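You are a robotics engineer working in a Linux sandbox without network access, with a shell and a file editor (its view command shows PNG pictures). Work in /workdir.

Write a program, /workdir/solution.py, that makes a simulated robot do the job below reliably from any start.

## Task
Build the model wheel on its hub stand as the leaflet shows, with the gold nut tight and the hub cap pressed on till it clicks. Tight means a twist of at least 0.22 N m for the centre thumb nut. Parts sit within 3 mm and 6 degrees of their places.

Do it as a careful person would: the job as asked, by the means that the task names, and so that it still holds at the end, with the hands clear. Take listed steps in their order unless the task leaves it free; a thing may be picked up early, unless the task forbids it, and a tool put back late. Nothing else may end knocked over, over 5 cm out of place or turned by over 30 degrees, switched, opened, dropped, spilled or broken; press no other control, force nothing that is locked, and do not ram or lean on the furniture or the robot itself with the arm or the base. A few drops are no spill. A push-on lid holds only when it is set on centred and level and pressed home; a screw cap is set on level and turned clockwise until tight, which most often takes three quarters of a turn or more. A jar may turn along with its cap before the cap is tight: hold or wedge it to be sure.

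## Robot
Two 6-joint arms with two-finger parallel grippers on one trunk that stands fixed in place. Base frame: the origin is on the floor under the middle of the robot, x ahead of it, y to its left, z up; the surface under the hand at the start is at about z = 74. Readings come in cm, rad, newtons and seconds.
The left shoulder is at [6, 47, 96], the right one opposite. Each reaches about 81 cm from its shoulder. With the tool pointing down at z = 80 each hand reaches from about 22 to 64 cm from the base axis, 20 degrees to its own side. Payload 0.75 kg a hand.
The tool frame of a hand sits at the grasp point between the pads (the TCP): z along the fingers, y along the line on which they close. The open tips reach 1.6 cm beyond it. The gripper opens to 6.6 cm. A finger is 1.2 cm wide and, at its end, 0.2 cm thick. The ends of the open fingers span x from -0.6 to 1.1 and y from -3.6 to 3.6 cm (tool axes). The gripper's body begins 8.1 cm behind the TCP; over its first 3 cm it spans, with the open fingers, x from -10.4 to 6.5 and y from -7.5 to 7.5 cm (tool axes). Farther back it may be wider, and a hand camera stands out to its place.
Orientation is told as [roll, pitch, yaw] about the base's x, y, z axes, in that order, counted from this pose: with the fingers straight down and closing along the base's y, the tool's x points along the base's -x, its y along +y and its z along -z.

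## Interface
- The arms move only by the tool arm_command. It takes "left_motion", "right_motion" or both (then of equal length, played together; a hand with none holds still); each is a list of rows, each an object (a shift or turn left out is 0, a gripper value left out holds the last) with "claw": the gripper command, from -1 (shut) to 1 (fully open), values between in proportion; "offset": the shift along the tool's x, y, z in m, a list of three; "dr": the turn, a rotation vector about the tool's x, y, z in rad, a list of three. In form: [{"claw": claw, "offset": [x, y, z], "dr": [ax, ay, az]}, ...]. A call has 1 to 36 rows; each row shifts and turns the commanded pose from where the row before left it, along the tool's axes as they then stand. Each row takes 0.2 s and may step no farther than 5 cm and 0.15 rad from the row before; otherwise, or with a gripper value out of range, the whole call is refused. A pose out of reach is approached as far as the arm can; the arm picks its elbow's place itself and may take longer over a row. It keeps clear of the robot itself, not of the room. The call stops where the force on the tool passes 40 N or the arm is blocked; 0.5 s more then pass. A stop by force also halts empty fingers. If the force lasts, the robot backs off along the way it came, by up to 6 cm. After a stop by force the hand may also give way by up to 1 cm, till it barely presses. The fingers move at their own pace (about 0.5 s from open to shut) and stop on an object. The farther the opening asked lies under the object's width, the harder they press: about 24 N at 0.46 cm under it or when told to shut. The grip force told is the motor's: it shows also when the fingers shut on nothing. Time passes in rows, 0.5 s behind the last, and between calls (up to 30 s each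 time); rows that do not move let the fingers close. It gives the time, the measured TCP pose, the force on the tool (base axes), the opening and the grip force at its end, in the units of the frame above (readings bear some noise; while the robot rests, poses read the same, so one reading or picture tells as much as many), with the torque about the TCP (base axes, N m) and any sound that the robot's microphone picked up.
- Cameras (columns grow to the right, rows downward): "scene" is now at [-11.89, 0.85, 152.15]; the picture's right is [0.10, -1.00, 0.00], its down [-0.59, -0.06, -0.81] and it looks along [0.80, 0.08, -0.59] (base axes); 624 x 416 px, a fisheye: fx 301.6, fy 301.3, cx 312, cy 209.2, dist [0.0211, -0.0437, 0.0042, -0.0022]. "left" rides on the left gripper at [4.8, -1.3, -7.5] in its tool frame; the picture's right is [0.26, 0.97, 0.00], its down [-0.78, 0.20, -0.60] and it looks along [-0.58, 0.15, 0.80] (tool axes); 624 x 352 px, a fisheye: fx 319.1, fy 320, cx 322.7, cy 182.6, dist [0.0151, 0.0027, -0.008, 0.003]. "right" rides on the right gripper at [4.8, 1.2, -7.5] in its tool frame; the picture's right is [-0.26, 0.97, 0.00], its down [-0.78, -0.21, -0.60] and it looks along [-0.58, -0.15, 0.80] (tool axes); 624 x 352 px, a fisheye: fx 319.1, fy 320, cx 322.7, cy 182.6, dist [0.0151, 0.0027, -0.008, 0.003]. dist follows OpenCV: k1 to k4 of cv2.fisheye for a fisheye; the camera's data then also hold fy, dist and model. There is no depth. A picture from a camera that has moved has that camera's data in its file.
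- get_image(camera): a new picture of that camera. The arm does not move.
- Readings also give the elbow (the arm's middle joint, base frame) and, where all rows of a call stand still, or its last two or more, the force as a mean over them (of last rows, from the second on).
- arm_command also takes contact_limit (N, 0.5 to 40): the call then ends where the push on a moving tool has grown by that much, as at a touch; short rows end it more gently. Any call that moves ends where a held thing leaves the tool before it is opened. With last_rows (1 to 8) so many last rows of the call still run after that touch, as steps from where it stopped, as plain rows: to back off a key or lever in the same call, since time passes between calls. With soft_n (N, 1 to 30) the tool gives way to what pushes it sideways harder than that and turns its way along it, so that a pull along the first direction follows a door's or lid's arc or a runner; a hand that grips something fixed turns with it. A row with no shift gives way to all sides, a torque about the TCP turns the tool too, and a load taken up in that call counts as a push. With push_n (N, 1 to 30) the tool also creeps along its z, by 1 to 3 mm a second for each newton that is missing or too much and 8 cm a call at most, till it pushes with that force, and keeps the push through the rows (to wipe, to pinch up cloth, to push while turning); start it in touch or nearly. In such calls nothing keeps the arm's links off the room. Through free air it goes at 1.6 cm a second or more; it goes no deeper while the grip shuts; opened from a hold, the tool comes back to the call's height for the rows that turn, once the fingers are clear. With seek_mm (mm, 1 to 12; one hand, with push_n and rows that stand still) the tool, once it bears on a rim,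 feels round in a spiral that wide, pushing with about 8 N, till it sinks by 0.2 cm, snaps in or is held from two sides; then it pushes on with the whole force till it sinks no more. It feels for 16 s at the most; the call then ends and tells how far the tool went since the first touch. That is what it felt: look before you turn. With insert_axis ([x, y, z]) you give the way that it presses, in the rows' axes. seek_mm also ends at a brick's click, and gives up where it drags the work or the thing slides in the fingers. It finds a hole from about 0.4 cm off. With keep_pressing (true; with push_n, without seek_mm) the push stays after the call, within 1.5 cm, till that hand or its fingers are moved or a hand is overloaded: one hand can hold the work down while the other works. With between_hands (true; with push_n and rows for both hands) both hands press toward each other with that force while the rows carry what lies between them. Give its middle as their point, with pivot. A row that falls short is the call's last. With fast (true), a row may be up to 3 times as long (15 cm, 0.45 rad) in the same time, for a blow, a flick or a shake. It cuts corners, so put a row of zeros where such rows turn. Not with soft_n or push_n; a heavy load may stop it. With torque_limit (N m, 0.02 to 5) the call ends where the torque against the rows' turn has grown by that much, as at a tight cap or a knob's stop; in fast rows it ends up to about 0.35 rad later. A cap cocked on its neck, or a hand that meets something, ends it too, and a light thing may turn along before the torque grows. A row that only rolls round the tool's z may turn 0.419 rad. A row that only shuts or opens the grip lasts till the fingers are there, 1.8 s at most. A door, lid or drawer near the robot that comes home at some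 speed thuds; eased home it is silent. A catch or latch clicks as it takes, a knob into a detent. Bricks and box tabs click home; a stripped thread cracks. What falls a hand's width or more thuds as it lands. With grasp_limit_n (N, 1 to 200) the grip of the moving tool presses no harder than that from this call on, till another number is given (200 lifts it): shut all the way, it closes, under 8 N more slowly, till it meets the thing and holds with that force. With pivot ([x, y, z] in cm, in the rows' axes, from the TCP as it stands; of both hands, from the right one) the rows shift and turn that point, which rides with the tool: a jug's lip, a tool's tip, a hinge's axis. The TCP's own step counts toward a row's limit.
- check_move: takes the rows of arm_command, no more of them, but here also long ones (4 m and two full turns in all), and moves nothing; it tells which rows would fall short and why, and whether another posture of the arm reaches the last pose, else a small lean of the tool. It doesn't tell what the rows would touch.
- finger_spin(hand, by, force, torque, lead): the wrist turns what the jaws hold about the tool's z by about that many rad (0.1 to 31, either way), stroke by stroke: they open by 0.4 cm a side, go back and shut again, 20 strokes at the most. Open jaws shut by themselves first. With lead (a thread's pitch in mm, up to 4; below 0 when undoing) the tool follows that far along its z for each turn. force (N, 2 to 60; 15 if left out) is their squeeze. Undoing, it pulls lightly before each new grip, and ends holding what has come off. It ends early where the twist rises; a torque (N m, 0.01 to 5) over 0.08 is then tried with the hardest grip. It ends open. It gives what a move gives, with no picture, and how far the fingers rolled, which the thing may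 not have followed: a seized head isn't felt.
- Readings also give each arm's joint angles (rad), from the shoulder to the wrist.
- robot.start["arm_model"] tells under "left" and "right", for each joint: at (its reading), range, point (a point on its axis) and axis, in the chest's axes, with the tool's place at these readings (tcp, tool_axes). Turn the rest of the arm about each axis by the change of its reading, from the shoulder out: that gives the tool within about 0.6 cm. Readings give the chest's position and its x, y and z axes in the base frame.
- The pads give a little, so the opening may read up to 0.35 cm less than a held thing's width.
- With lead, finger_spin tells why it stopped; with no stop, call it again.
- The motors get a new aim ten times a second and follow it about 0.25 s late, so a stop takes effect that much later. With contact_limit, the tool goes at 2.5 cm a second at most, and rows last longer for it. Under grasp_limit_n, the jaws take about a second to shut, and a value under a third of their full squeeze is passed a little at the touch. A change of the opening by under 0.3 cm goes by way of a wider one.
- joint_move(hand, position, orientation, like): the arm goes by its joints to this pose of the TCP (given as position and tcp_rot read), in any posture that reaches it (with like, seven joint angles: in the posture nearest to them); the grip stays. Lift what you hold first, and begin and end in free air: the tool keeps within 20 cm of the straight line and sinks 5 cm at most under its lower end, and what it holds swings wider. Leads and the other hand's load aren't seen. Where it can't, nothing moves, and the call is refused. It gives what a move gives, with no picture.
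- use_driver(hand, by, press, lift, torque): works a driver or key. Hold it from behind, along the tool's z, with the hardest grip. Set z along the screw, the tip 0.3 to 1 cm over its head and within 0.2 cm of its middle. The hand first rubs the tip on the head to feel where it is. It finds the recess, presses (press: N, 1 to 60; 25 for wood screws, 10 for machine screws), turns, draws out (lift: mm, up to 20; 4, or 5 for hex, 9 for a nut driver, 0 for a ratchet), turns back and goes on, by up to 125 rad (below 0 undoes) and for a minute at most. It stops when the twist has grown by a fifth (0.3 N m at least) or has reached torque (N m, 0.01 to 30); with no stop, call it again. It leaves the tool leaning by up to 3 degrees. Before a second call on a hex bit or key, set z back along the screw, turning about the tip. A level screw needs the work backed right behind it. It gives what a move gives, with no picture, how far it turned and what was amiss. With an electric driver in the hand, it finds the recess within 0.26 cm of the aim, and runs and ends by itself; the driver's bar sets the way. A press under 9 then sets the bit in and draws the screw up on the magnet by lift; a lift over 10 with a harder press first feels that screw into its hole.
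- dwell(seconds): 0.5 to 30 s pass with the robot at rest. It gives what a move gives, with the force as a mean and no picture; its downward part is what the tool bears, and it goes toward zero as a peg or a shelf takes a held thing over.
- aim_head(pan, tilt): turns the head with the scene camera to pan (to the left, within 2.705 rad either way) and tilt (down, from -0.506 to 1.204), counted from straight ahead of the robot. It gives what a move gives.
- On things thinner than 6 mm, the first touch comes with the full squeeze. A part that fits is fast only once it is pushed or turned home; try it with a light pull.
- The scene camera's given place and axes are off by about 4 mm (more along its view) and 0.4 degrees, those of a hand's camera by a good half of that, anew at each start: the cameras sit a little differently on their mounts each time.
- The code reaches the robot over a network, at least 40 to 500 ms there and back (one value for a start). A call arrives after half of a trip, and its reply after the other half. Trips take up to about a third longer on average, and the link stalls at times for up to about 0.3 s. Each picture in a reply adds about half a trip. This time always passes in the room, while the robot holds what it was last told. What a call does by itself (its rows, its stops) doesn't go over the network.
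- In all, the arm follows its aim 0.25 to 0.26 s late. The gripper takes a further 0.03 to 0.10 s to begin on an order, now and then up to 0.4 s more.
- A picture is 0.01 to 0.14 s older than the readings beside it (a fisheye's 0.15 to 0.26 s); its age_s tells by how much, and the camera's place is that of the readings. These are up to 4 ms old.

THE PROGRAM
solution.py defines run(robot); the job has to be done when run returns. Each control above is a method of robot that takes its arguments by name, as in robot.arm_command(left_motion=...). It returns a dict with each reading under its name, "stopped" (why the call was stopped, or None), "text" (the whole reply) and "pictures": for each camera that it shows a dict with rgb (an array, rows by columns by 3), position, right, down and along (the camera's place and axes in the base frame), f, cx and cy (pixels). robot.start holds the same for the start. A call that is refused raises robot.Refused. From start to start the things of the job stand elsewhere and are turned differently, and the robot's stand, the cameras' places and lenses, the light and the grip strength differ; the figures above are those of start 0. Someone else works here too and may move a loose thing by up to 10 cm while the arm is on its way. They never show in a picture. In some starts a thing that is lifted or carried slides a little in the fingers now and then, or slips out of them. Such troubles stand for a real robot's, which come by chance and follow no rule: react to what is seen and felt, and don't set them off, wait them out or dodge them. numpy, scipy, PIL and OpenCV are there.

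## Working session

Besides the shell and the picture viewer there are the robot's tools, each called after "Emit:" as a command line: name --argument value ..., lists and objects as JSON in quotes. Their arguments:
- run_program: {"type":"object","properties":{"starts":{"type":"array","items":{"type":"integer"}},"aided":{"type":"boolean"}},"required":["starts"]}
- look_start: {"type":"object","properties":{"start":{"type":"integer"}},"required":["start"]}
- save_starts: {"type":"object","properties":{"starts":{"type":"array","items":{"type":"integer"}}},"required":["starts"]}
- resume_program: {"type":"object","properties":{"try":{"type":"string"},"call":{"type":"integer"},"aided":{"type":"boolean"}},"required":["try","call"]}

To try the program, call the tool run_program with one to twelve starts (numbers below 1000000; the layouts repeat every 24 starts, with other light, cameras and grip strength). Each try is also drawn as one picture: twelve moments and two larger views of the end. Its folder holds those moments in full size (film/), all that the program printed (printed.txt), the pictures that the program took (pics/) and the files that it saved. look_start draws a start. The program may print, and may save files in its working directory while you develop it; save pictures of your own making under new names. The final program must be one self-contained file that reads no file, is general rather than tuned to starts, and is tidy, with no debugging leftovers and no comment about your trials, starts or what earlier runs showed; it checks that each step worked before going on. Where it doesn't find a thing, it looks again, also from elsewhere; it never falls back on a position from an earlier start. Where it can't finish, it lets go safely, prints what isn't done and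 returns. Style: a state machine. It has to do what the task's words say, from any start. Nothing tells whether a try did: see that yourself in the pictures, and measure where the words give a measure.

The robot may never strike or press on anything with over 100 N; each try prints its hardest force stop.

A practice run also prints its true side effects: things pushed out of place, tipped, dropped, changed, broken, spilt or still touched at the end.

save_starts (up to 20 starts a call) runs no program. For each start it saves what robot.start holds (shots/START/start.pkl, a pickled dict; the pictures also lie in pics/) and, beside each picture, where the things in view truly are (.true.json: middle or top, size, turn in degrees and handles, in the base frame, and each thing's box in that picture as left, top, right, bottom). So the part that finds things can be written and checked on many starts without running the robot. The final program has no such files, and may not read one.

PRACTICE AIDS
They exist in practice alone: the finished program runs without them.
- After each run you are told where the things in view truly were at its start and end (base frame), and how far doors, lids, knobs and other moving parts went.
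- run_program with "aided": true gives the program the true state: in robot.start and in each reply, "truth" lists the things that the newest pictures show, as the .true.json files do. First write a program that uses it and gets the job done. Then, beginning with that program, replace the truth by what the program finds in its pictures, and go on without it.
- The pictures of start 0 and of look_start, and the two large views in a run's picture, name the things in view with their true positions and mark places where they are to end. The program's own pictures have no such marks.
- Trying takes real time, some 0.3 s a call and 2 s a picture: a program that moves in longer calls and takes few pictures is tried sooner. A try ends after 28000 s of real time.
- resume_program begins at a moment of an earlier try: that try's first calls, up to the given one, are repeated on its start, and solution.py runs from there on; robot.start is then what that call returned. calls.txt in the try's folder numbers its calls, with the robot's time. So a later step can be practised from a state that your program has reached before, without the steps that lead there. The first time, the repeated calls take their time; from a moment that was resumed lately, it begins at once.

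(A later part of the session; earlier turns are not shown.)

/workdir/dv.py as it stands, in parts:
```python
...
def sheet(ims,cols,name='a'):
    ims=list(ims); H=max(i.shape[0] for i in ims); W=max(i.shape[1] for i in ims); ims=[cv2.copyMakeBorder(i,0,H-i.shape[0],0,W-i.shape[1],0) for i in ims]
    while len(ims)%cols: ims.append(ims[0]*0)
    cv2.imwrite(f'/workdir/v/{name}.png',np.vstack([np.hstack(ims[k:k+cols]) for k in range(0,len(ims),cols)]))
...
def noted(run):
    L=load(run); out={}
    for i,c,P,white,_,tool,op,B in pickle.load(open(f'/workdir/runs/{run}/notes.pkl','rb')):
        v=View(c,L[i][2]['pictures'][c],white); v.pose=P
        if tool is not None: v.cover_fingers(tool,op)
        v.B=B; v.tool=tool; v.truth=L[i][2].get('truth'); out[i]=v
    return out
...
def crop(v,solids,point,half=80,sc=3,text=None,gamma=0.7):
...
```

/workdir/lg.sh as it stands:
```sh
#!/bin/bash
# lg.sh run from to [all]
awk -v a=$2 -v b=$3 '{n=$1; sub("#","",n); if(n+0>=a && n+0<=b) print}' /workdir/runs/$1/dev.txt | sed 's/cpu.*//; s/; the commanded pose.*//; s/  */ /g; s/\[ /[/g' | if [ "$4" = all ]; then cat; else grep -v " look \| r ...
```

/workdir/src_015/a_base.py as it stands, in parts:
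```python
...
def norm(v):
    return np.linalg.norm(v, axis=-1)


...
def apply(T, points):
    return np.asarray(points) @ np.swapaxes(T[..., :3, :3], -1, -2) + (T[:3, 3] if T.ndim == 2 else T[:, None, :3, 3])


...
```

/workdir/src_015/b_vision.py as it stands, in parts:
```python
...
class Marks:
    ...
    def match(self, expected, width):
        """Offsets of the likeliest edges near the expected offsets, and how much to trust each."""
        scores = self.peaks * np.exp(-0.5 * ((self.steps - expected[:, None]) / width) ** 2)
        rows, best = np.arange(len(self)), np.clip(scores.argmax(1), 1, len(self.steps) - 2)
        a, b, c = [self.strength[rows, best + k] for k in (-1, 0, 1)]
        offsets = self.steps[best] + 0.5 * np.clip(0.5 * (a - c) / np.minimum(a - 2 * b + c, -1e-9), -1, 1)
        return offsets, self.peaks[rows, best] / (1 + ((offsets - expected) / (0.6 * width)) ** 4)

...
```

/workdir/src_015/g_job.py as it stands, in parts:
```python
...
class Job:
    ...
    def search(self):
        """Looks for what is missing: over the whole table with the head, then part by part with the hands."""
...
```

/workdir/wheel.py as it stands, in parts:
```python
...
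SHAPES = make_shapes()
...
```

View /workdir/v/a.png

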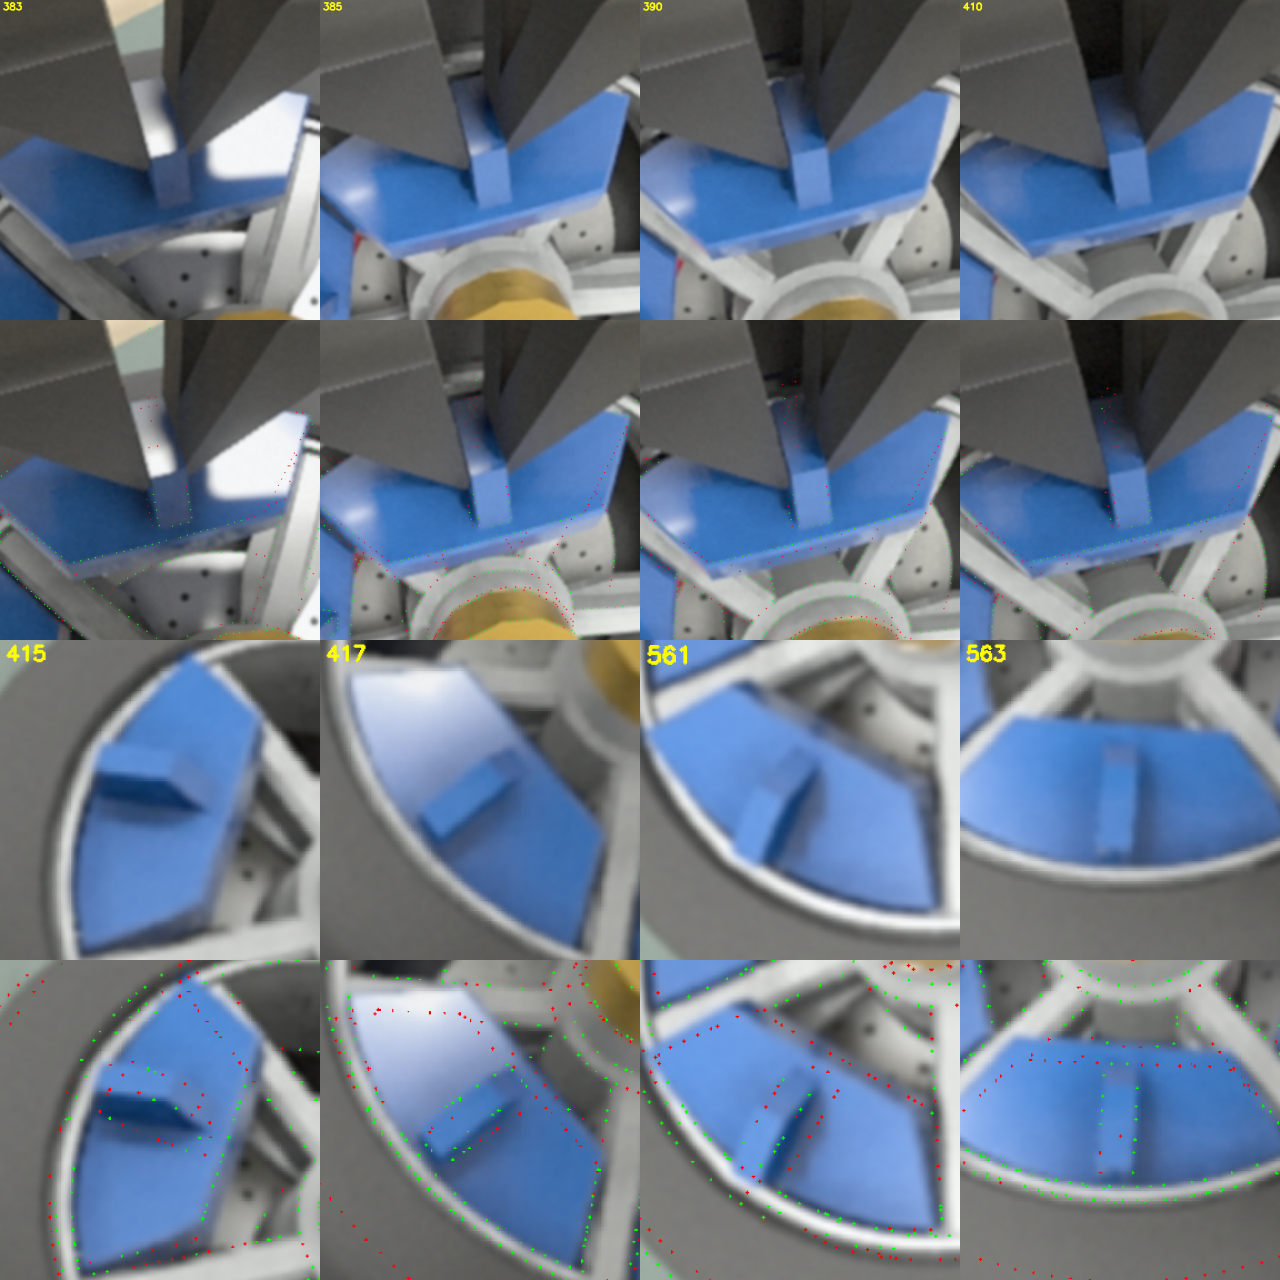

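```bash
cd /workdir; cat q4.py; cat src/f_find.py
```

```text
from dv import *
def world_at(run,call,state='prepare'):
    for c,name,blob in pickle.load(open(f'runs/{run}/states.pkl','rb')):
        if c==call and name==state:
            d=pickle.loads(blob); w=d['world']; w.mishaps={h:[] for h in HANDS}
            for b in w.bodies.values(): b.shape=SHAPES[b.kind]
            return d,w,d['name']
if __name__=='__main__':
  for call in (658,666,674):
    d,w,n=world_at('014_start59',call); T=w.pose(n); print(T, w.pose('mat')[:3,3], apply(T,SHAPES['insert'].corners)[:,2].min())
    P=Planner(w,n,SEATS['insert'].turns,0.15); G=P.grasps; tools=T@G.tools; h='right'
    ok=tools[:,2,2]<-0.45; e=effort(w,h,tools); print(ok.sum(),(ok&np.isfinite(e)).sum())
    i=np.nonzero(ok&np.isfinite(e))[0]
    c=P.picking(h,0)[0]; print('pickable',np.isfinite(c).sum())
    for k in i[:60:2] if call==658 else []:
        pts=hand_points(G.widths[k]+0.9); g=gaps(w,tools[k][None],pts)[0]; j=g.argmin()
        print(G.widths[k],apply(G.tools[k],PAD),'pitch %.0f tilt %.0f'%(np.degrees(angle_between(G.tools[k][:3,2],-UP)),np.degrees(angle_between(tools[k][:3,2],-UP))),'e %.1f c %.1f gap %.2f'%(e[k],c[k],g[j]),apply(tools[k],pts[j]))
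# -------------------------------------------------------------------------------------------- finding

CELL = 0.25
CHART = np.stack(np.meshgrid(np.arange(10, 100, CELL), np.arange(-70, 70, CELL), indexing="ij"), -1)
# The circles (radius, height) by which the large parts are found; the others are found by their tone.
CIRCLES = dict(stand=((7.5, 1.12), (2.23, 2.13)), tyre=((7.15, 3.4), (9.0, 3.0)),
               rim=((6.8, 3.6), (2.22, 3.43), (7.6, 0.33)), disc=((4.6, 0.54), (2.38, 1.57), (1.28, 1.57)))
SMALL = {RED: ["caliper"], GOLD: ["nut"], BLUE: ["insert", "cap"], GREY: ["spacer"]}
TUMBLES = np.array([pose(R) for R in Rotation.random(2500, random_state=0).as_matrix()])

GOOD_MATCH, FAIR_MATCH = 0.65, 0.42

Sighting = namedtuple("Sighting", "score kind pose flat")


def chart(view, z):
    """The view's colours on a level plane, and which of them it really shows."""
    pixels = view.pixels(np.dstack([CHART, np.full(CHART.shape[:2], z)]))
    return view.colours(pixels), view.shows(pixels)


def correlate(field, reach, kernel):
    steps = CELL * np.arange(-int(reach / CELL), int(reach / CELL) + 1)
    weights = kernel(*np.meshgrid(steps, steps, indexing="ij"))
    return cv2.filter2D(field.astype(np.float32), -1, weights.astype(np.float32), borderType=cv2.BORDER_CONSTANT)


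def find_patch(field, reach, inside, outside, allowed=True):
    """The place and turn at which the field is highest over the inside of a pattern as against its outside."""
    best = -np.inf, None
    for yaw in np.radians(np.arange(-18, 19, 3)):
        def kernel(x, y):
            masks = [mask(x * np.cos(yaw) + y * np.sin(yaw), y * np.cos(yaw) - x * np.sin(yaw)) for mask in (inside, outside)]
            return masks[0] / masks[0].sum() - masks[1] / masks[1].sum()

        scores = np.where(allowed, correlate(field, reach, kernel), -np.inf)
        if scores.max() > best[0]:
            best = scores.max(), shift(*CHART.reshape(-1, 2)[scores.argmax()], TABLE_Z) @ rz(yaw)
    return best


def find_mat(view):
    def depth(x, y):
        return np.minimum(MAT_HALF[0] - abs(x), MAT_HALF[1] - abs(y))

    colours, shown = chart(view, MAT_Z)
    ahead = colours[shown & (depth(CHART[..., 0] - 48, CHART[..., 1]) > 0)]
    if len(ahead) < 1000:
        return None
    view.white = np.median(ahead[ahead[:, 1] >= np.median(ahead[:, 1] / (ahead[:, 0] + 1)) * ahead[:, 0]], 0)
    score, T = find_patch(view.likeness(colours, GREEN) * shown, 48, lambda x, y: abs(depth(x, y) - 2) < 2,
                          lambda x, y: abs(depth(x, y) + 2) < 2)
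    return T if score > 0.35 else None


def find_leaflet(world, view):
    """The middle of the line where the pale leaflet meets the table behind the mat."""
    colours, shown = chart(view, TABLE_Z)
    paleness = np.log((colours[..., 2] + 6) / (colours[..., 0] + 6))
    behind = apply(inverse(world.pose("mat")), np.dstack([CHART, np.zeros(shown.shape)]))[..., 0] - MAT_HALF[0]
    score, T = find_patch(paleness, 23, lambda x, y: (abs(x - 1.5) < 1.5) & (abs(y) < 21),
                          lambda x, y: (abs(x + 1.5) < 1.5) & (abs(y) < 21), shown & (abs(behind - 13) < 8))
    return T if score > 0.1 else None


def on_table(world, points):
    """Whether parts can lie at these points: near the mat, behind the table's front edge, before the leaflet."""
    fits = (world.over_mat(points) > -15) & (apply(inverse(world.pose("mat")), points)[..., 0] > -MAT_HALF[0] - 6.5)
    if world.leaflet is not None:
        fits &= apply(inverse(world.leaflet), points)[..., 0] < -0.5
    return fits


def landings(world, view, shape, T, without):
    """The poses on the ray through a posed shape's middle at which it rests on something."""
    middle = apply(T, shape.middle)
    ray = (middle - view.eye) / (middle - view.eye)[2]
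    rises = np.arange(0, 10, 0.2) + TABLE_Z - 0.4 - apply(T, shape.corners)[:, 2].min()
    poses = np.array([shift(*ray * rise) @ T for rise in rises])
    gap = gaps(world, poses, shape.probes, without, doubt=-0.3).min(1)
    touches = np.nonzero((gap[:-1] < -0.1) & (gap[1:] >= -0.1))[0]
    return [shift(*ray * -np.clip(gap[i + 1], -0.1, 0.2)) @ poses[i + 1] for i in touches[:2]]


def spot_large(world, view, kind):
    """Likely places of a large round part, the best first."""
    total = 0
    for radius, z in CIRCLES[kind]:
        colours, shown = chart(view, MAT_Z + z)
        dx, dy = [cv2.GaussianBlur(d, (0, 0), 0.8) for d in np.gradient(np.log(colours + 20), axis=(0, 1))]
        weight = shown / (np.sum(dx * dx + dy * dy, 2) + 0.05 ** 2)
        for field, wave in ((np.sum(dx * dx - dy * dy, 2), np.cos), (np.sum(2 * dx * dy, 2), np.sin)):
            def kernel(x, y):
                ring = np.exp(-0.5 * ((np.hypot(x, y) - radius) / 0.25) ** 2)
                return ring / ring.sum() * wave(2 * np.arctan2(y, x))

            total = total + correlate(field * weight, radius + 1, kernel) / len(CIRCLES[kind])
    peaks = (total >= maximum_filter(total, 13)) & (total > 0.12)
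    points, scores = at_height(CHART[peaks], MAT_Z), total[peaks]
    free = on_table(world, points)
    for name, body in world.bodies.items():
        if body.kind in CIRCLES:
            free &= norm((points - world.pose(name)[:3, 3])[:, :2]) > 0.7 * body.shape.radius
    found = []
    for i in np.argsort(-scores * free)[:min(4, free.sum())]:
        found.append(fit_large(world, [view], kind, shift(*points[i]), 0.5, []))
    return sorted(found, key=lambda sighting: -sighting.score)


def tone_field(world, view, tone, explained):
    """How well each pixel fits a tone, apart from the fingers and the things named."""
    mask = view.covered.copy()
    for name in explained:
        if world.bodies[name].shape.tone == tone:
            mask |= view.silhouette(world.bodies[name].shape, world.pose(name))
    return (view.likeness(view.image, tone) * (1 - cv2.dilate(mask, np.ones((3, 3), np.uint8)))).astype(np.float32)


def match_outlines(view, field, shape, point, turns, reach):
    """For each turn of the shape, how well its outline can cover a blob near the point, and its pose there."""
    frame, cell, half = shift(*point) @ aligning(UP, unit(view.eye - point)), shape.radius / 9, 14
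    steps = cell * np.arange(-half - int(reach / cell), half + int(reach / cell) + 1)
    plane = apply(frame, np.stack(np.meshgrid(steps, steps, [0.0]), -1)[:, :, 0])
    windows = np.lib.stride_tricks.sliding_window_view(sample(field, view.pixels(plane)), (2 * half + 1,) * 2)
    windows, centres = windows.reshape(-1, (2 * half + 1) ** 2), plane[half:-half, half:-half].reshape(-1, 3)
    masks = np.zeros((len(turns), 2 * half + 1, 2 * half + 1), np.uint8)
    for lump in shape.lumps:
        flat = apply(turns, lump - shape.middle) @ frame[:3, :2]
        for mask, corners in zip(masks, (16 * (0.96 * flat / cell + half)).astype(np.int32)):
            cv2.fillConvexPoly(mask, cv2.convexHull(corners), 1, shift=4)
    borders = (maximum_filter(masks, (1, 11, 11)) - masks).reshape(len(turns), -1).astype(np.float32)
    masks = masks.reshape(len(turns), -1).astype(np.float32)
    scores = masks @ windows.T / (masks.sum(1, keepdims=True) + borders @ windows.T)
    poses = turns @ shift(*-shape.middle)
    poses[:, :3, 3] += centres[scores.argmax(1)]
    return scores.max(1), poses


def upright_turns(shape):
    return rz(np.arange(0, max(shape.period, 0.1), PI / 18))


def spot_small(world, view, tone):
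    """Likely places of the small parts of one tone that the model doesn't have yet, the best first."""
    field = tone_field(world, view, tone, set(world.bodies) - {"mat"})
    pixels = np.stack(np.meshgrid(*[np.arange(n) for n in view.size]), -1)
    field *= on_table(world, view.meets(pixels, MAT_Z))
    scale = view.focal[0] / (view.eye[2] - MAT_Z)
    found = []
    for _ in range(14):
        smooth = cv2.GaussianBlur(field, (0, 0), 0.45 * scale)
        pixel = pixels.reshape(-1, 2)[smooth.argmax()]
        if smooth.max() < 0.25:
            break
        options = []
        for kind in SMALL[tone]:
            shape = SHAPES[kind]
            level, leaning = upright_turns(shape), TUMBLES[TUMBLES[:, 2, 2] > 0.7][:360 if shape.period > PI else 30]
            scores, poses = match_outlines(view, field, shape, view.meets(pixel, MAT_Z + 0.5), np.r_[level, leaning], shape.radius)
            scores[len(level):] -= 0.07
            options += [Sighting(scores.max(), kind, T, False) for T in landings(world, view, shape, poses[scores.argmax()], [])[:1]]
        if options:
            found.append(max(options, key=lambda sighting: sighting.score))
            field *= 1 - cv2.dilate(view.silhouette(SHAPES[found[-1].kind], found[-1].pose), np.ones((3, 3), np.uint8))
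        cv2.circle(field, pixel.tolist(), int(0.6 * scale) + 1, 0, -1)
    return sorted([s for s in found if s.score > 0.25], key=lambda sighting: -sighting.score)


def unlikeliness(world, shape, T, without):
    """A penalty for a pose at which a thing would float, stick in something, fall over or be upside down."""
    points = np.r_[shape.corners, shape.probes]
    gap = gaps(world, T[None], points, without, doubt=0)[0]
    feet = apply(T, points[gap < max(gap.min(), 0) + 0.3])[:, :2].astype(np.float32)
    overhang = -cv2.pointPolygonTest(cv2.convexHull(feet), apply(T, shape.middle)[:2].tolist(), True)
    misfit = max(gap.min() - 0.3, -2 * (gap.min() + 0.25))
    return 0.1 * (np.clip(overhang - 0.3, 0, 1) + np.clip(misfit, 0, 1.5) + 0.5 * (T[2, 2] < 0.5))


def refine(world, views, kind, T, sigma, without, flat=False):
    """Fits a part to the edges in all the views, each of which may be a little off."""
    shape, count, others = SHAPES[kind], len(views), world.solids(["mat", *without])
    about_middle = adjoint(shift(*shape.middle)) * sigma
    slop = np.kron(np.diag([1.0] * count + [0.0]), np.diag(sigmas(0.012, 0.17) ** 2))
    fit = Fit([T] * (count + 1), np.kron(np.ones((count + 1, count + 1)), about_middle @ about_middle.T) + slop)

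    def marks():
        return {k: m for k, view in enumerate(views) for m in [Marks(view, shape, fit.posed(k), others)] if len(m) >= FEWEST_MARKS}

    for step in (fit.capture, fit.finish):
        found = marks()
        if found:
            step(found)
    scores = [m.scan(3).agreement() if kind in CIRCLES else m.scan(3).likelihood(fit.posed(k)) for k, m in marks().items()]
    T = fit.posed(count)
    return Sighting(np.mean(scores or [0.0]) - unlikeliness(world, shape, T, without), kind, T, flat)


def tab_brightness(view, T, yaws):
    """For each turn of a stand, how much brighter than its surroundings the top of the caliper's tab looks."""
    grid = np.stack(np.meshgrid([-0.55, -0.1, 0.1, 0.55], np.arange(-1.2, 1.3, 0.15)), -1).reshape(-1, 2)
    inside = np.all(abs(grid) < [0.25, 0.78], 1)
    pixels = view.pixels(apply(T @ rz(yaws + TAB_ANGLE), at_height(grid + [TAB_RADIUS, 0], 2.17)))
    brightness = np.log(view.colours(pixels).sum(-1) + 30)
    return (brightness[:, inside].mean(1) - brightness[:, ~inside].mean(1)) * view.shows(pixels).all(1)


def fit_large(world, views, kind, T, doubt, without):
    """Fits a large part about a rough place: first its circles, then its turn, then its lean."""
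    shape, others = SHAPES[kind], world.solids(["mat", *without])
    T = shift(*T[:2, 3], MAT_Z if world.over_mat(T[:3, 3]) > -shape.radius / 2 else TABLE_Z)
    level = sigmas([0.003, 0.003, 0.0], [doubt, doubt, 0.02])
    best = refine(world, views, kind, T, level, without, True)
    if kind == "stand":
        yaws = np.arange(0, 2 * PI, 0.01)
        scores = sum(tab_brightness(view, refine(world, [view], kind, best.pose, level, without).pose, yaws) for view in views)
        return refine(world, views, kind, best.pose @ rz(yaws[scores.argmax()]), level / 3, without, True)
    if shape.period:
        def turn_score(turned):
            marks = [Marks(view, shape, turned, others) for view in views]
            return sum(np.sum((m.scan(5).match(np.zeros(len(m)), 3.0)[1] - 0.3)[abs(m.gain[:, 2]) > 0.15 * norm(m.gain[:, 3:])])
                       for m in marks if len(m))

        turns = sorted(best.pose @ rz(np.arange(0, shape.period, PI / 45)), key=turn_score)[-3:]
        options = [refine(world, views, kind, T, sigmas([0.003, 0.003, 0.04], [0.15, 0.15, 0.02]), without, True) for T in turns]
        best = max(options, key=lambda sighting: turn_score(sighting.pose))
    leaning = refine(world, views, kind, best.pose, sigmas([0.6 / shape.radius] * 2 + [0.02], [doubt, doubt, 0.5]), without)
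    return leaning if leaning.score > best.score + 0.06 else best


def plain(world, sighting):
    """Whether a sighting leaves no doubt: a good match of a part that lies flat, away from the mat's edge."""
    shape = SHAPES[sighting.kind]
    return sighting.flat and sighting.score > GOOD_MATCH and abs(world.over_mat(sighting.pose[:3, 3])) > min(shape.radius, 3)


def fit_small(world, views, name):
    """Tries the small parts of a thing's tone near its place, lying flat and, if that fits poorly, in every way."""
    view, body, point, without = views[-1], world.bodies[name], world.middle(name), [name]
    kinds = SMALL[body.shape.tone]
    explained = [other for other in world.bodies if world.bodies[other].sure and other not in ("mat", name)]
    field = tone_field(world, view, body.shape.tone, explained)
    found = [Sighting(0.0, kinds[0], shift(*point), False)]

    def attempt(kind, turns, count, sigma, flat, reach=2.0):
        shape = SHAPES[kind]
        scores, poses = match_outlines(view, field, shape, point, turns, reach)
        for _ in range(count):
            i = scores.argmax()
            if scores[i] < 0.2:
                break
            for T in landings(world, view, shape, poses[i], without):
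                found.append(refine(world, views, kind, T, sigma, without, flat))
            alike = angle_between(poses[:, :3, 2], poses[i, :3, 2]) < 0.35
            if shape.period > PI:
                alike &= angle_between(poses[:, :3, 0], poses[i, :3, 0]) < 0.45
            scores[alike] = 0

    def best():
        return max(found, key=lambda sighting: sighting.score + 0.04 * sighting.flat)

    for kind in kinds:
        attempt(kind, upright_turns(SHAPES[kind]), 4, sigmas([0.003, 0.003, 0.15], [0.3, 0.3, 0.02]), True)
    if "cap" in kinds:
        attempt("cap", rx(np.array([PI])), 1, sigmas(0.1, 0.3), False)
    if not plain(world, best()):
        found.append(refine(world, views, body.kind, world.pose(name), sigmas(0.1, 0.3), without))
        for kind in kinds:
            irregular = SHAPES[kind].period > PI
            turns = TUMBLES if irregular else TUMBLES[:250]
            leaning, toppled = turns[:, 2, 2] > 0.65, turns[:, 2, 2] > (0 if kind in ("spacer", "nut") else -1)
            attempt(kind, turns[leaning], 6 if irregular else 3, sigmas(0.15, 0.3), False)
            attempt(kind, turns[toppled & ~leaning], 8 if irregular else 4, sigmas(0.15, 0.3), False, 4.0)
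        _, kind, T, _ = best()
        overturned = T @ shift(z=2 * SHAPES[kind].lumps[0][:, 2].mean()) @ rx(PI)
        for start in [T] if kind in ("spacer", "nut") else [T, overturned]:
            found.append(refine(world, views, kind, start, sigmas(0.1, 0.2), without))
    return best()


def recognise(world, views, name):
    """Works out from close views what lies where a thing is believed to be, and how it lies."""
    body = world.bodies[name]
    for view in views:
        view.pose = world.camera_frame(view)[0]
    if body.kind in CIRCLES:
        return fit_large(world, views, body.kind, world.pose(name), 0.6, [name])
    return fit_small(world, views, name)
```

```bash
cd /workdir; ls runs | tr '\n' ' '; cat > r2.py <<'E'
# stats of verify looks
import re,glob,collections,numpy as np
D=collections.defaultdict(list)
for f in sorted(glob.glob('runs/01[2-9]_*/dev.txt')):
    L=[l.rstrip() for l in open(f) if not l.startswith('   #')]
    for i,l in enumerate(L):
        m=re.match(r'(\d+) \d+ verify (\w+)',l)
        if m:
            j=i-1; looks=[]; ok=True
            while ' look ' in L[j] or '!!' in L[j]:
                if '!!' in L[j]: ok=False
                else: looks.insert(0,L[j])
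                j-=1
            s=[(float(x.group(1)),int(x.group(2)),x.group(3),x.group(4)) for k in looks for x in [re.search(r'seen (\S+) shown (\d+) tilt (\S+)(?: err \[([^\]]*)\])?',k)] if x]
            D[m.group(2)].append((f.split('/')[1],int(m.group(1)),ok,s))
for k,v in D.items():
    first=[x[3][-1][0] for x in v if x[2] and x[3]]
    print(k,len(v),'accepted last-look seen pct',np.percentile(first,[0,2,5,10,25,50,90]).round(2),'multi',sum(len(x[3])>1 for x in v))
    for x in v:
        if x[3] and (not x[2] or x[3][-1][0]<(0.62 if k=='insert' else 0.5) ): print('    ',x[:3],[(a,b,c,d and d.split()[-1]) for a,b,c,d in x[3]])
E
python r2.py
```

```text
003_start1 004_start8 005_start8 006_start8 007_start10 007_start11 007_start7 007_start9 008_start24 008_start25 008_start26 008_start27 008_start28 008_start29 008_start30 008_start31 008_start32 008_start33 008_start34 008_start35 009_start18 009_start23 009_start8 010_start0 010_start10 010_start11 010_start6 010_start8 010_start9 011_start8 012_start36 012_start37 012_start38 012_start39 012_start40 012_start41 012_start42 012_start43 012_start44 012_start45 012_start46 012_start47 013_start0 013_start1 014_start48 014_start49 014_start50 014_start51 014_start52 014_start53 014_start54 014_start55 014_start56 014_start57 014_start58 014_start59 015_start60 015_start61 015_start62 015_start63 015_start64 015_start65 015_start67 015_start68 015_start69 015_start71 015_start78 015_start83 disc 36 accepted last-look seen pct [0.77 0.78 0.81 0.82 0.84 0.87 0.92] multi 0
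caliper 35 accepted last-look seen pct [0.7  0.71 0.71 0.75 0.78 0.8  0.83] multi 2
rim 35 accepted last-look seen pct [0.7  0.71 0.73 0.74 0.76 0.78 0.8 ] multi 0
tyre 35 accepted last-look seen pct [0.52 0.55 0.57 0.58 0.63 0.65 0.74] multi 0
spacer 34 accepted last-look seen pct [0.54 0.55 0.57 0.6  0.64 0.69 0.75] multi 0
insert 169 accepted last-look seen pct [0.43 0.46 0.55 0.66 0.73 0.77 0.85] multi 36
     ('012_start42', 493, False) [(0.67, 124, '2/0', '0.51'), (0.79, 122, '3/0', '0.37'), (0.74, 145, '4/0', '0.66')]
     ('012_start44', 555, False) [(0.76, 128, '2/0', '0.61'), (0.73, 131, '4/0', '0.34'), (0.7, 132, '1/0', '0.43')]
     ('014_start51', 418, True) [(0.61, 136, '6/0', '1.17'), (0.6, 119, '5/0', '0.36')]
     ('014_start52', 537, False) [(0.7, 146, '3/0', '0.57'), (0.18, 135, '0/0', '0.02'), (0.73, 123, '2/0', '0.4')]
     ('014_start54', 801, True) [(0.61, 108, '0/0', '0.08')]
     ('014_start56', 545, True) [(0.49, 113, '4/0', '0.25')]
     ('014_start58', 408, False) [(0.11, 112, '0/15', '-0.34'), (0.75, 103, '14/15', '0.2'), (0.82, 118, '5/15', '-0.13')]
     ('014_start58', 461, False) [(0.79, 93, '0/0', '0.06'), (0.54, 115, '0/0', '0.09'), (0.88, 126, '0/0', '0.06')]
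     ('014_start58', 536, True) [(0.43, 103, '0/0', '0.02')]
     ('014_start59', 570, True) [(0.46, 125, '0/0', '0.05')]
     ('015_start60', 417, True) [(0.42, 91, '0/30', '-0.54'), (0.48, 93, '2/30', '-0.46')]
     ('015_start62', 509, False) [(0.72, 139, '3/0', '0.52'), (0.14, 144, '0/0', '0.07'), (0.79, 124, '2/0', '0.48')]
     ('015_start63', 467, True) [(0.44, 125, '0/0', '0.03')]
     ('015_start64', 411, True) [(0.45, 136, '4/0', '0.08')]
     ('015_start64', 534, True) [(0.67, 143, '4/0', '0.58'), (0.55, 118, '0/0', '0.09')]
     ('015_start65', 369, True) [(0.61, 125, '6/0', '0.73'), (0.47, 134, '0/0', '0.08')]
     ('015_start71', 448, False) [(0.67, 153, '4/0', '0.63'), (0.12, 133, '0/0', '0.03'), (0.65, 118, '2/0', '0.33')]
     ('015_start83', 487, True) [(0.53, 120, '0/0', '0.05')]
cap 29 accepted last-look seen pct [0.6  0.62 0.63 0.64 0.69 0.74 0.81] multi 1
     ('015_start60', 548, False) [(0.78, 65, '4/0', '-0.03'), (0.8, 68, '1/0', '0.07'), (0.91, 58, '0/0', '-0.2')]
```

```bash
cd /workdir; ./lg.sh 015_start62 495 520 all;  ./lg.sh 015_start71 436 460 all; cat > r3.py <<'E'
# r3.py RUN:name:id ... crops around a part, plain and with marks of that part only
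from dv import *
a=[];b=[]; C={}
for arg in sys.argv[1:]:
    run,name,i=arg.split(':'); i=int(i)
    if run not in C: C={run:noted(run)}
    v=C[run][i]
    if name=='?': name=[l for l in open(f'runs/{run}/dev.txt') if l.split()[0].isdigit() and int(l.split()[0])>=i and ' look ' not in l and '!!' not in l and ' rec ' not in l][0].split(); name=' '.join(name[3:5])
    k,T,seen,_=v.B[name]; p=apply(T,SHAPES[k].middle)
    half=int(np.clip(1250/norm(p-v.eye),40,110)); sc=max(2,round(160/half))
    a.append(cv2.resize(crop(v,[],p,half,sc,'%s %d %.2f'%(run[-2:],i,seen)),(320,320),interpolation=cv2.INTER_AREA)); b.append(cv2.resize(crop(v,[(SHAPES[k],T) for k,T,_,_ in v.B.values()],p,half,sc),(320,320),interpolation=cv2.INTER_AREA))
n=len(a); cols=min(n,4); ims=[]
for s in range(0,n,cols):
    pad=[a[0]*0]*(cols-len(a[s:s+cols])); ims+=a[s:s+cols]+pad+b[s:s+cols]+pad
sheet(ims,cols)
E
python r3.py 015_start62:?:505 015_start62:?:507 015_start62:?:509 015_start63:?:467 015_start71:?:444 015_start71:?:446 015_start64:?:411 015_start65:?:367
```

```text
500 1034 look insert [41.39 5.41 80.57] seen 0.72 shown 135 tilt 1/1 err [-0.31 -0.19 0.17] dyaw -0 off [0.12 -0.01 0.11] 0 w 0.49 wheel 0.53/579
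500 1034 fit insert 12 
503 1040 release insert 12 
505 1042 look insert [41.28 5.19 80.92] seen 0.72 shown 139 tilt 3/0 err [-0.42 -0.41 0.52] dyaw 1 off [-0.06 -0.02 0.46] 3 w 6.61 wheel 0.71/1308
507 1047 look insert [41.32 5.35 80.47] seen 0.14 shown 144 tilt 0/0 err [-0.38 -0.25 0.07] dyaw -0 off [-0. 0. 0.] 0 w 6.61 wheel 0.59/1392
509 1054 look insert [41.17 5.45 80.88] seen 0.79 shown 124 tilt 2/0 err [-0.53 -0.15 0.48] dyaw 0 off [0.03 0.2 0.42] 2 w 6.61 wheel 0.72/1402
509 1054 !! verify: the insert isn't home
509 1054 verify insert 12 
509 1054 recover insert 12 
511 1057 look insert [41.18 5.42 80.83] seen 0.73 shown 112 tilt 3/0 err [-0.52 -0.18 0.43] dyaw 1 off [0.05 0.18 0.37] 3 w 6.61 wheel 0.75/1605
511 1057 survey insert 12 
511 1057 prepare insert 12 left cost 0.2 final 1 open 2.4 skew [0. 0.] tilt 3 pitch 0 
514 1067 look insert [41.3 5.5 80.64] seen 0.89 shown 130 tilt 2/0 err [-0.4 -0.1 0.24] dyaw 0 off [0.12 0.1 0.18] 2 w 6.61 wheel 0.69/1567
518 1074 pick insert 12 w 0.49 
439 766 look insert [41.99 5.54 80.58] seen 0.70 shown 105 tilt 1/0 err [0.09 -0.16 0.18] dyaw 0 off [0.14 -0.01 0.15] 1 w 0.47 wheel 0.55/413
439 766 fit insert 11 
442 771 release insert 11 
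444 773 look insert [41.78 5.32 81.03] seen 0.67 shown 153 tilt 4/0 err [-0.02 -0.38 0.63] dyaw 1 off [-0.13 0.08 0.61] 4 w 6.60 wheel 0.71/1181
446 776 look insert [41.93 5.46 80.43] seen 0.12 shown 133 tilt 0/0 err [0.13 -0.24 0.03] dyaw 1 off [-0. -0. 0.] 0 w 6.60 wheel 0.60/1269
448 782 look insert [41.76 5.6 80.73] seen 0.65 shown 118 tilt 2/0 err [-0.04 -0.1 0.33] dyaw 2 off [0.04 0.21 0.3 ] 3 w 6.60 wheel 0.72/1265
448 782 !! verify: the insert isn't home
448 782 verify insert 11 
448 782 recover insert 11 
450 785 look insert [41.96 5.63 80.54] seen 0.65 shown 114 tilt 3/0 err [0.16 -0.07 0.14] dyaw 2 off [0.18 0.06 0.11] 4 w 6.60 wheel 0.71/1500
450 785 survey insert 11 
450 785 prepare insert 11 
450 785 accept insert 11 insert [41.96 5.63 80.54] seen 0.65 shown 114 tilt 3/0 err [0.16 -0.07 0.14] dyaw 2 | stand [41.68 0.44 79.44] seen 0.82 shown 17 tilt 0/0 err [0
452 788 look insert [40.1 -40.51 76.34] seen 0.88 shown 129 tilt 1/0 err [-0. -0.11 0.14] dyaw -0
452 788 rec insert 0.99 flat
454 792 look insert [40.1 -40.51 76.35] seen 0.74 shown 149 tilt 1/0 err [0. -0.11 0.15] dyaw -0
454 792 rec insert 0.93 flat
454 792 inspect insert 12 insert [40.18 -40.48 76.21] seen 0.72 shown 152 tilt 0/0 err [0.08 -0.08 0.01] dyaw 0 
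454 792 prepare insert 12 right cost 0.5 final 1 open 2.4 skew [0. 0.] tilt 22 pitch 22 
456 797 look insert [40.17 -40.48 76.22] seen 0.83 shown 161 tilt 0/0 err [0.07 -0.08 0.02] dyaw 0
460 803 pick insert 12 w 0.47 
```

View /workdir/v/a.png

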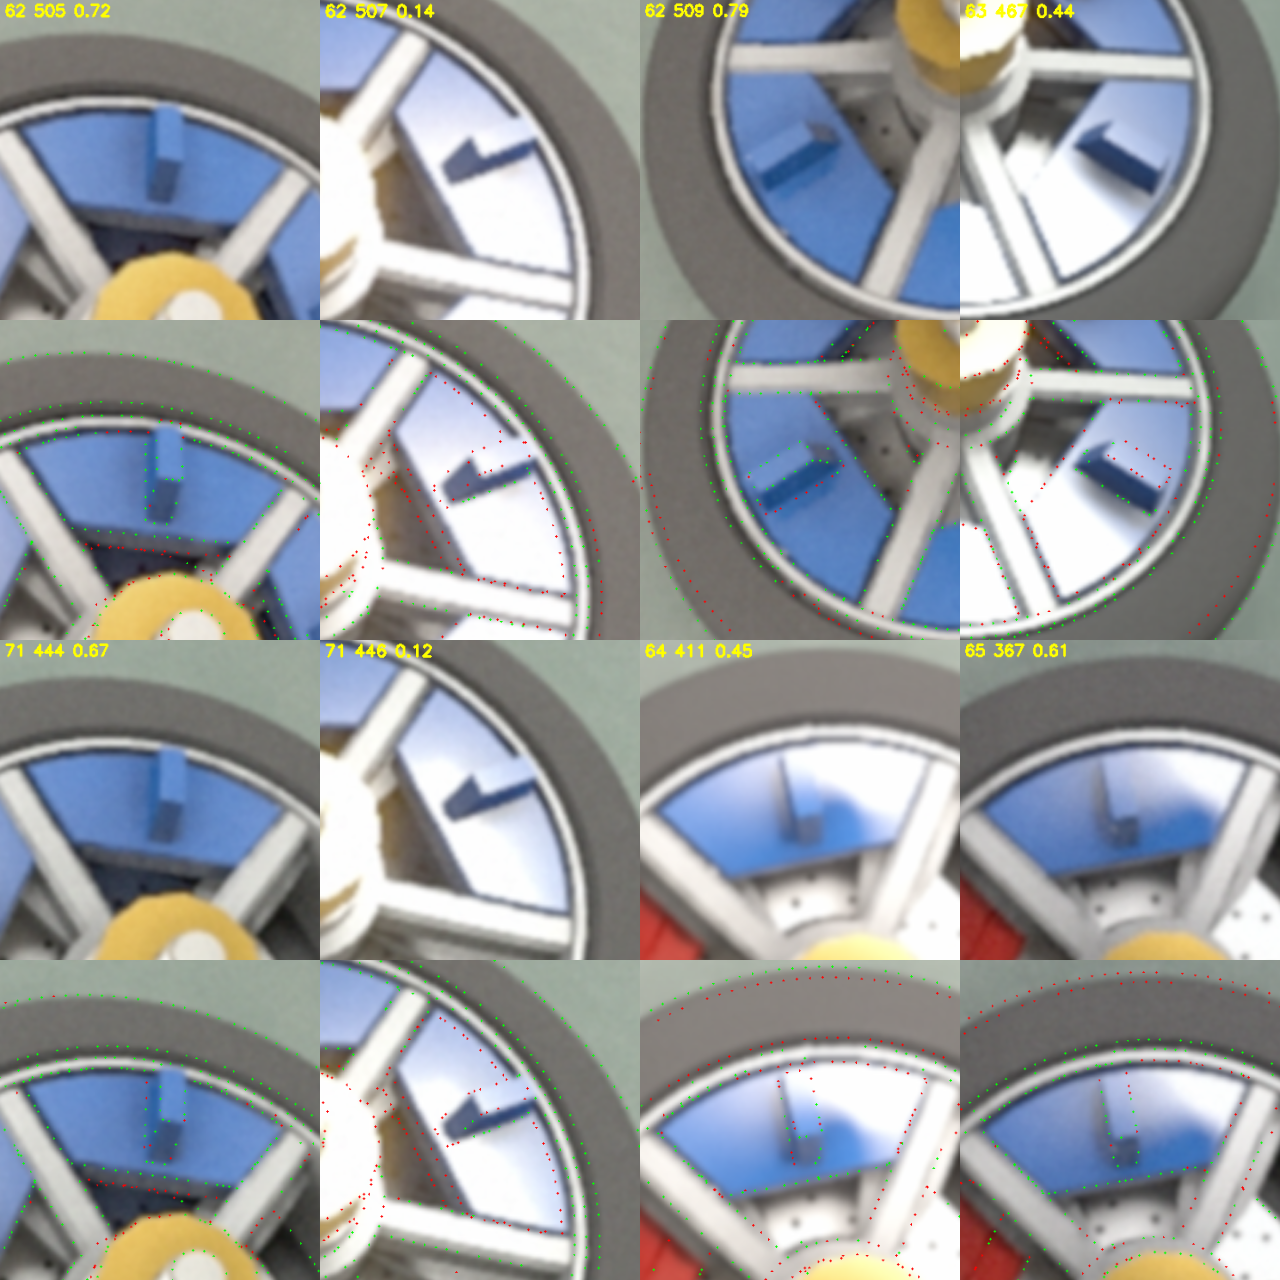

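```bash
cd /workdir; ./lg.sh 015_start61 484 536 all; echo; ./lg.sh 015_start71 318 345 all; echo; ./lg.sh 015_start83 228 262 all
```

```text
486 908 release insert 11 
488 910 look insert [36.48 2.63 80.44] seen 0.84 shown 108 tilt 0/0 err [-0.22 -0.07 0.04] dyaw -0 off [0. 0.01 0.01] 0 w 6.59 wheel 0.73/1457
488 910 verify insert 11 
488 910 accept insert 11 insert [36.48 2.63 80.44] seen 0.84 shown 108 tilt 0/0 err [-0.22 -0.07 0.04] dyaw -0 | stand [41.2 0.78 79.45] seen 0.57 shown 15 tilt 0/0 err [
490 914 look cap [60.51 -9.43 75.21] seen 0.09 shown 66 tilt 32/0 err [-0.39 0.07 0.41]
490 914 rec cap 0.80 flat
492 917 look cap [60.76 -9.22 74.46] seen 0.59 shown 61 tilt 38/0 err [-0.14 0.28 -0.34]
492 917 rec cap 0.90 flat
492 917 inspect cap 12 cap [60.66 -9.55 74.78] seen 0.92 shown 65 tilt 0/0 err [-0.24 -0.05 -0.02] 
492 917 prepare cap 12 right cost 0.5 final 1 open 4.3 skew [0. 0.] tilt 30 pitch 30 
494 924 look cap [60.66 -9.55 74.78] seen 0.26 shown 90 tilt 0/0 err [-0.24 -0.05 -0.02]
494 924 !! pick: the cap doesn't lie as it did
494 924 pick cap 12 w 6.59 
494 924 recover cap 12 
496 927 look cap [60.66 -9.56 74.79] seen 0.55 shown 71 tilt 0/0 err [-0.24 -0.06 -0.01]
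496 927 rec cap 0.64 flat
498 932 look cap [60.67 -9.56 74.79] seen 0.73 shown 72 tilt 0/0 err [-0.23 -0.06 -0.01]
498 932 rec cap 0.73 flat
498 932 inspect cap 12 cap [60.67 -9.56 74.78] seen 0.73 shown 74 tilt 0/0 err [-0.23 -0.06 -0.02] 
498 932 prepare cap 12 right cost 0.7 final 1 open 4.3 skew [0. 0.] tilt 38 pitch 38 
500 938 look cap [60.67 -9.56 74.78] seen 0.24 shown 91 tilt 0/0 err [-0.23 -0.06 -0.02]
500 938 !! pick: the cap doesn't lie as it did
500 938 pick cap 12 w 6.59 
500 938 recover cap 12 
502 941 look cap [60.67 -9.55 74.78] seen 0.76 shown 72 tilt 0/0 err [-0.23 -0.05 -0.02]
502 941 rec cap 0.82 flat
504 945 look cap [60.66 -9.54 74.79] seen 0.89 shown 65 tilt 0/0 err [-0.24 -0.04 -0.01]
504 945 rec cap 0.91 flat
504 945 inspect cap 12 cap [60.66 -9.54 74.79] seen 0.90 shown 68 tilt 0/0 err [-0.24 -0.04 -0.01] 
504 945 prepare cap 12 right cost 0.6 final 1 open 4.3 skew [0. 0.] tilt 30 pitch 30 
506 952 look cap [60.66 -9.54 74.79] seen 0.16 shown 92 tilt 0/0 err [-0.24 -0.04 -0.01]
506 952 !! pick: the cap doesn't lie as it did
506 952 pick cap 12 w 6.59 
506 952 recover cap 12 
508 954 look cap [60.66 -9.54 74.79] seen 0.57 shown 73 tilt 0/0 err [-0.24 -0.04 -0.01]
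508 954 rec cap 0.68 tilt 1
510 959 look cap [60.67 -9.55 74.79] seen 0.72 shown 76 tilt 0/0 err [-0.23 -0.05 -0.01]
510 959 rec cap 0.78 flat
510 959 inspect cap 12 cap [60.68 -9.56 74.78] seen 0.77 shown 72 tilt 0/0 err [-0.22 -0.06 -0.02] 
510 959 prepare cap 12 right cost 1.1 final 1 open 4.3 skew [0. 0.] tilt 23 pitch 23 
512 964 look cap [60.68 -9.57 74.79] seen 0.53 shown 96 tilt 0/0 err [-0.22 -0.07 -0.01]
516 971 pick cap 12 w 2.41 
518 974 look cap [41.22 0.93 85.57] seen 0.79 shown 76 tilt 0/1 err [-0.28 -0.07 0.07] off [-0.14 0.05 2.07] 0 w 2.41 wheel 0.61/1019
518 974 carry cap 12 
520 977 look cap [41.23 0.77 85.12] seen 0.83 shown 73 tilt 0/1 err [-0.27 -0.03 0.02] off [0.02 0.06 1.61] 0 w 2.41 wheel 0.62/1019
526 985 look cap [41.18 0.8 83.67] seen 0.53 shown 73 tilt 0/0 err [-0.22 -0.1 0.07] off [-0.01 -0.02 0.17] 0 w 2.41 wheel 0.59/1115
526 985 fit cap 12 
 #527 heard: snap
 #528 stopped in row 2 (right hand): the force on the tool changed by as much as was asked
528 989 press cap 12 
531 994 release cap 12 
533 996 look cap [41.25 0.74 83.53] seen 0.78 shown 67 tilt 0/0 err [-0.15 -0.06 0.03] off [0.02 0.05 0.03] 0 w 6.59 wheel 0.69/1546
533 996 verify cap 12 
533 996 accept cap 12 cap [41.25 0.74 83.53] seen 0.78 shown 67 tilt 0/0 err [-0.15 -0.06 0.03] | stand [41.2 0.75 79.45] seen 0.00 shown 0 tilt 0/0 err [-0.2 -0.05 0.05]
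535 998 look cap [41.23 0.71 83.54] seen 0.72 shown 63 tilt 0/0 err [-0.17 -0.09 0.04] off [0.02 0.03 0.04] 0 w 6.59 wheel 0.72/1613
535 998 review cap 12 
536 1003 !! The wheel is built; the nut was tightened with 0.47 N m and the cap clicked.
536 1003 finish cap 12 

 #318 stopped in row 19 (left hand): the torque grew by the amount asked
321 589 turn_nut nut 6 w 4.68 h 0.01 turn 5.76 
322 593 screw nut 6 left pitch 8 7.58..6.28 
323 593 look nut [41.64 0.37 82. ] seen 0.72 shown 153 tilt 0/0 err [0.14 -0.13 0.1 ] dyaw -0 off [-0.01 -0.01 0.04] 0 w 4.68 wheel 0.60/952
325 596 take_nut nut 6 w 3.30 h 0.04 turn 7.32 
326 598 twist 0.221 turn 7.290 w 3.30
327 599 twist 0.224 turn 7.246 w 3.30
328 600 twist 0.303 turn 7.198 w 3.30
329 602 twist 0.338 turn 7.144 w 3.30
330 603 twist 0.378 turn 7.098 w 3.30
331 604 twist 0.448 turn 7.049 w 3.30
332 606 !! tighten: the left arm stopped: out of reach
 #332 left hand out of reach, approached as far as the arm can: row 1 (row 1: the arm can't take that pose from this posture; short by 0.0 cm and 0.052 rad)
332 606 tighten nut 6 w 4.71 h 0.03 turn 7.05 
333 608 recover nut 6 
333 608 prepare nut 6 
334 609 screw nut 6 left pitch 8 7.08..5.78 
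335 609 look nut [41.64 0.41 82. ] seen 0.74 shown 149 tilt 0/0 err [0.14 -0.09 0.1 ] dyaw -1 off [0. -0.01 0.04] 0 w 4.71 wheel 0.62/968
338 614 take_nut nut 6 w 3.30 h 0.04 turn 7.06 
339 616 twist 0.397 turn 7.054 w 3.30
340 617 twist 0.448 turn 7.005 w 3.30
343 620 look nut [41.65 0.44 82. ] seen 0.73 shown 141 tilt 0/0 err [0.15 -0.06 0.1 ] dyaw -2 off [0. -0.01 0.03] 0 w 4.71 wheel 0.62/946
343 620 tighten nut 6 w 4.71 h 0.03 turn 6.95 
343 620 accept nut 6 nut [41.65 0.44 82. ] seen 0.73 shown 141 tilt 0/0 err [0.15 -0.06 0.1 ] dyaw -2 | stand [41.65 0.44 79.44] seen 0.44 shown 27 tilt 0/0 err [0.15 -0.
345 623 look nut [41.66 0.44 82. ] seen 0.71 shown 94 tilt 0/0 err [0.16 -0.06 0.1 ] dyaw -1 off [-0. -0.01 0.04] 0 w 6.60 wheel 0.70/1242
345 623 survey nut 6 

229 389 pick nut 6 w 3.32 
231 393 look nut [46.57 -4.35 85.45] seen 0.76 shown 128 tilt 1/1 err [0.17 0.15 0.05] dyaw -2 off [-0.14 -0.26 3.5 ] 1 w 3.32 wheel 0.62/670
231 393 carry nut 6 
233 395 look nut [46.98 -4.47 84.74] seen 0.72 shown 125 tilt 0/0 err [0.18 0.23 0.04] dyaw -2 off [-0.02 0.15 2.79] 0 w 3.32 wheel 0.58/661
 #238 the left tool went since the first touch: [-0.17, 0.39, -1.33]
 #238 stopped in row 3 (left hand): it sank and bears again, or is held from two sides
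239 408 look nut [46.72 -4.36 83.07] seen 0.56 shown 126 tilt 1/0 err [0.12 0.24 0.07] dyaw -1 off [-0.05 -0.08 1.12] 1 w 3.29 wheel 0.54/713
239 408 fit nut 6 
242 413 release nut 6 
244 421 screw nut 6 right pitch 8 9.82..7.42 
245 421 look nut [46.69 -4.31 83.01] seen 0.10 shown 171 tilt 1/0 err [0.09 0.29 0.01] dyaw -1 off [-0.14 -0.15 1.06] 1 w 4.70 wheel 0.45/945
245 421 !! take_nut: the nut doesn't go down its thread
245 421 take_nut nut 6 w 4.70 h 1.06 turn 9.69 
246 424 recover nut 6 
248 426 look nut [46.68 -4.31 83.01] seen 0.21 shown 114 tilt 1/0 err [0.08 0.29 0.01] dyaw -1 off [-0.14 -0.15 1.06] 1 w 6.59 wheel 0.63/1296
248 426 rec nut 0.69 flat
248 426 inspect nut 6 nut [46.73 -4.58 83.25] seen 0.59 shown 110 tilt 0/0 err [0.13 0.02 0.25] dyaw -1 
248 426 prepare nut 6 
249 428 screw nut 6 right pitch 8 3.22..1.12 
250 428 look nut [46.76 -4.59 83.24] seen 0.47 shown 169 tilt 0/0 err [0.16 0.01 0.24] dyaw -1 off [0.13 -0.08 1.28] 0 w 4.70 wheel 0.59/911
255 436 take_nut nut 6 w 3.29 h 1.28 turn 2.90 
259 447 turn_nut nut 6 w 4.70 h 1.23 turn 3.22 
260 447 look nut [46.85 -4.5 83.03] seen 0.52 shown 172 tilt 0/0 err [0.25 0.1 0.13] dyaw 0 off [0.02 -0.01 1.07] 0 w 4.70 wheel 0.57/902
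262 451 take_nut nut 6 w 3.29 h 1.07 turn 2.71 
```

```bash
cd /workdir; for r in runs/015_*; do echo "$r: $(grep twist $r/dev.txt | awk '{printf "%s ", $4}')"; done; cat q3.py
```

```text
runs/015_start60: 0.239 0.313 0.355 0.380 0.499 
runs/015_start61: 0.377 0.401 0.426 0.435 0.465 
runs/015_start62: 0.295 0.343 0.380 0.455 
runs/015_start63: 0.199 0.293 0.265 0.407 0.477 
runs/015_start64: 0.286 0.349 0.379 0.462 
runs/015_start65: 0.195 0.272 0.348 0.361 0.426 0.488 
runs/015_start67: 0.312 0.500 
runs/015_start68: 0.367 0.502 
runs/015_start69: 0.054 0.061 0.150 0.182 0.221 0.362 0.378 0.463 
runs/015_start71: 0.221 0.224 0.303 0.338 0.378 0.448 0.397 0.448 
runs/015_start78: 0.203 0.381 0.388 0.366 
runs/015_start83: 0.197 0.285 0.287 0.320 0.399 0.427 0.455 
from dv import *
import re, glob
for run in sorted(glob.glob('runs/014_*')+glob.glob('runs/012_*')):
    run=run[5:]
    L=load(run); txt=open(f'runs/{run}/dev.txt').read()
    tw={int(m[1]):(float(m[2]),float(m[3])) for m in re.finditer(r'^(\d+) \d+ +twist (\S+) turn (\S+)',txt,re.M)}
    if not tw: continue
    rel=[int(m[1]) for m in re.finditer(r'^(\d+) \d+ release nut',txt,re.M)] or [int(m[1]) for m in re.finditer(r'^(\d+) \d+ screw nut',txt,re.M)][:1]
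    seq=[]; sy=-90
    for i in range(rel[-1],max(tw)+8):
        n,k,r=L[i][:3]
        if r.get('truth') and n=='get_image':
            t={x['name']:x for x in r['truth']}; nut=t.get('centre thumb nut'); st=t.get('hub stand'); sy=st['yaw'] if st else sy
            if nut: seq.append((i,nut['yaw']-sy,nut['centre'][2]))
    a=np.array([s[1] for s in seq]); d=(-np.diff(a)+20)%360-20; tot=np.r_[0,np.cumsum(d)]
    out=''; done=set()
    for k,(i,_,z) in enumerate(seq):
        js=[j for j in tw if j<i and j not in done]; done|=set(js)
        pk=[]
        for j in js:
            h=[x for x in HANDS if x+'_motion' in L[j-4][1]][0]; r=L[j-4][2]; T=pose(Rotation.from_euler('xyz',r[h+'_tcp_rot']).as_matrix())@FINGERS_DOWN
            pk.append(np.dot(r[h+'_wrist_torque'],T[:3,2])/T[2,2])
        if js: out+=' [%.2f/%.2f] %d'%(max(tw[j][0] for j in js),max(pk),tot[k])
        elif not done and k+1<len(seq) and seq[k+1][0]>min(tw): out+=' %d'%tot[k]
    print(run,seq[0][2],out)
```

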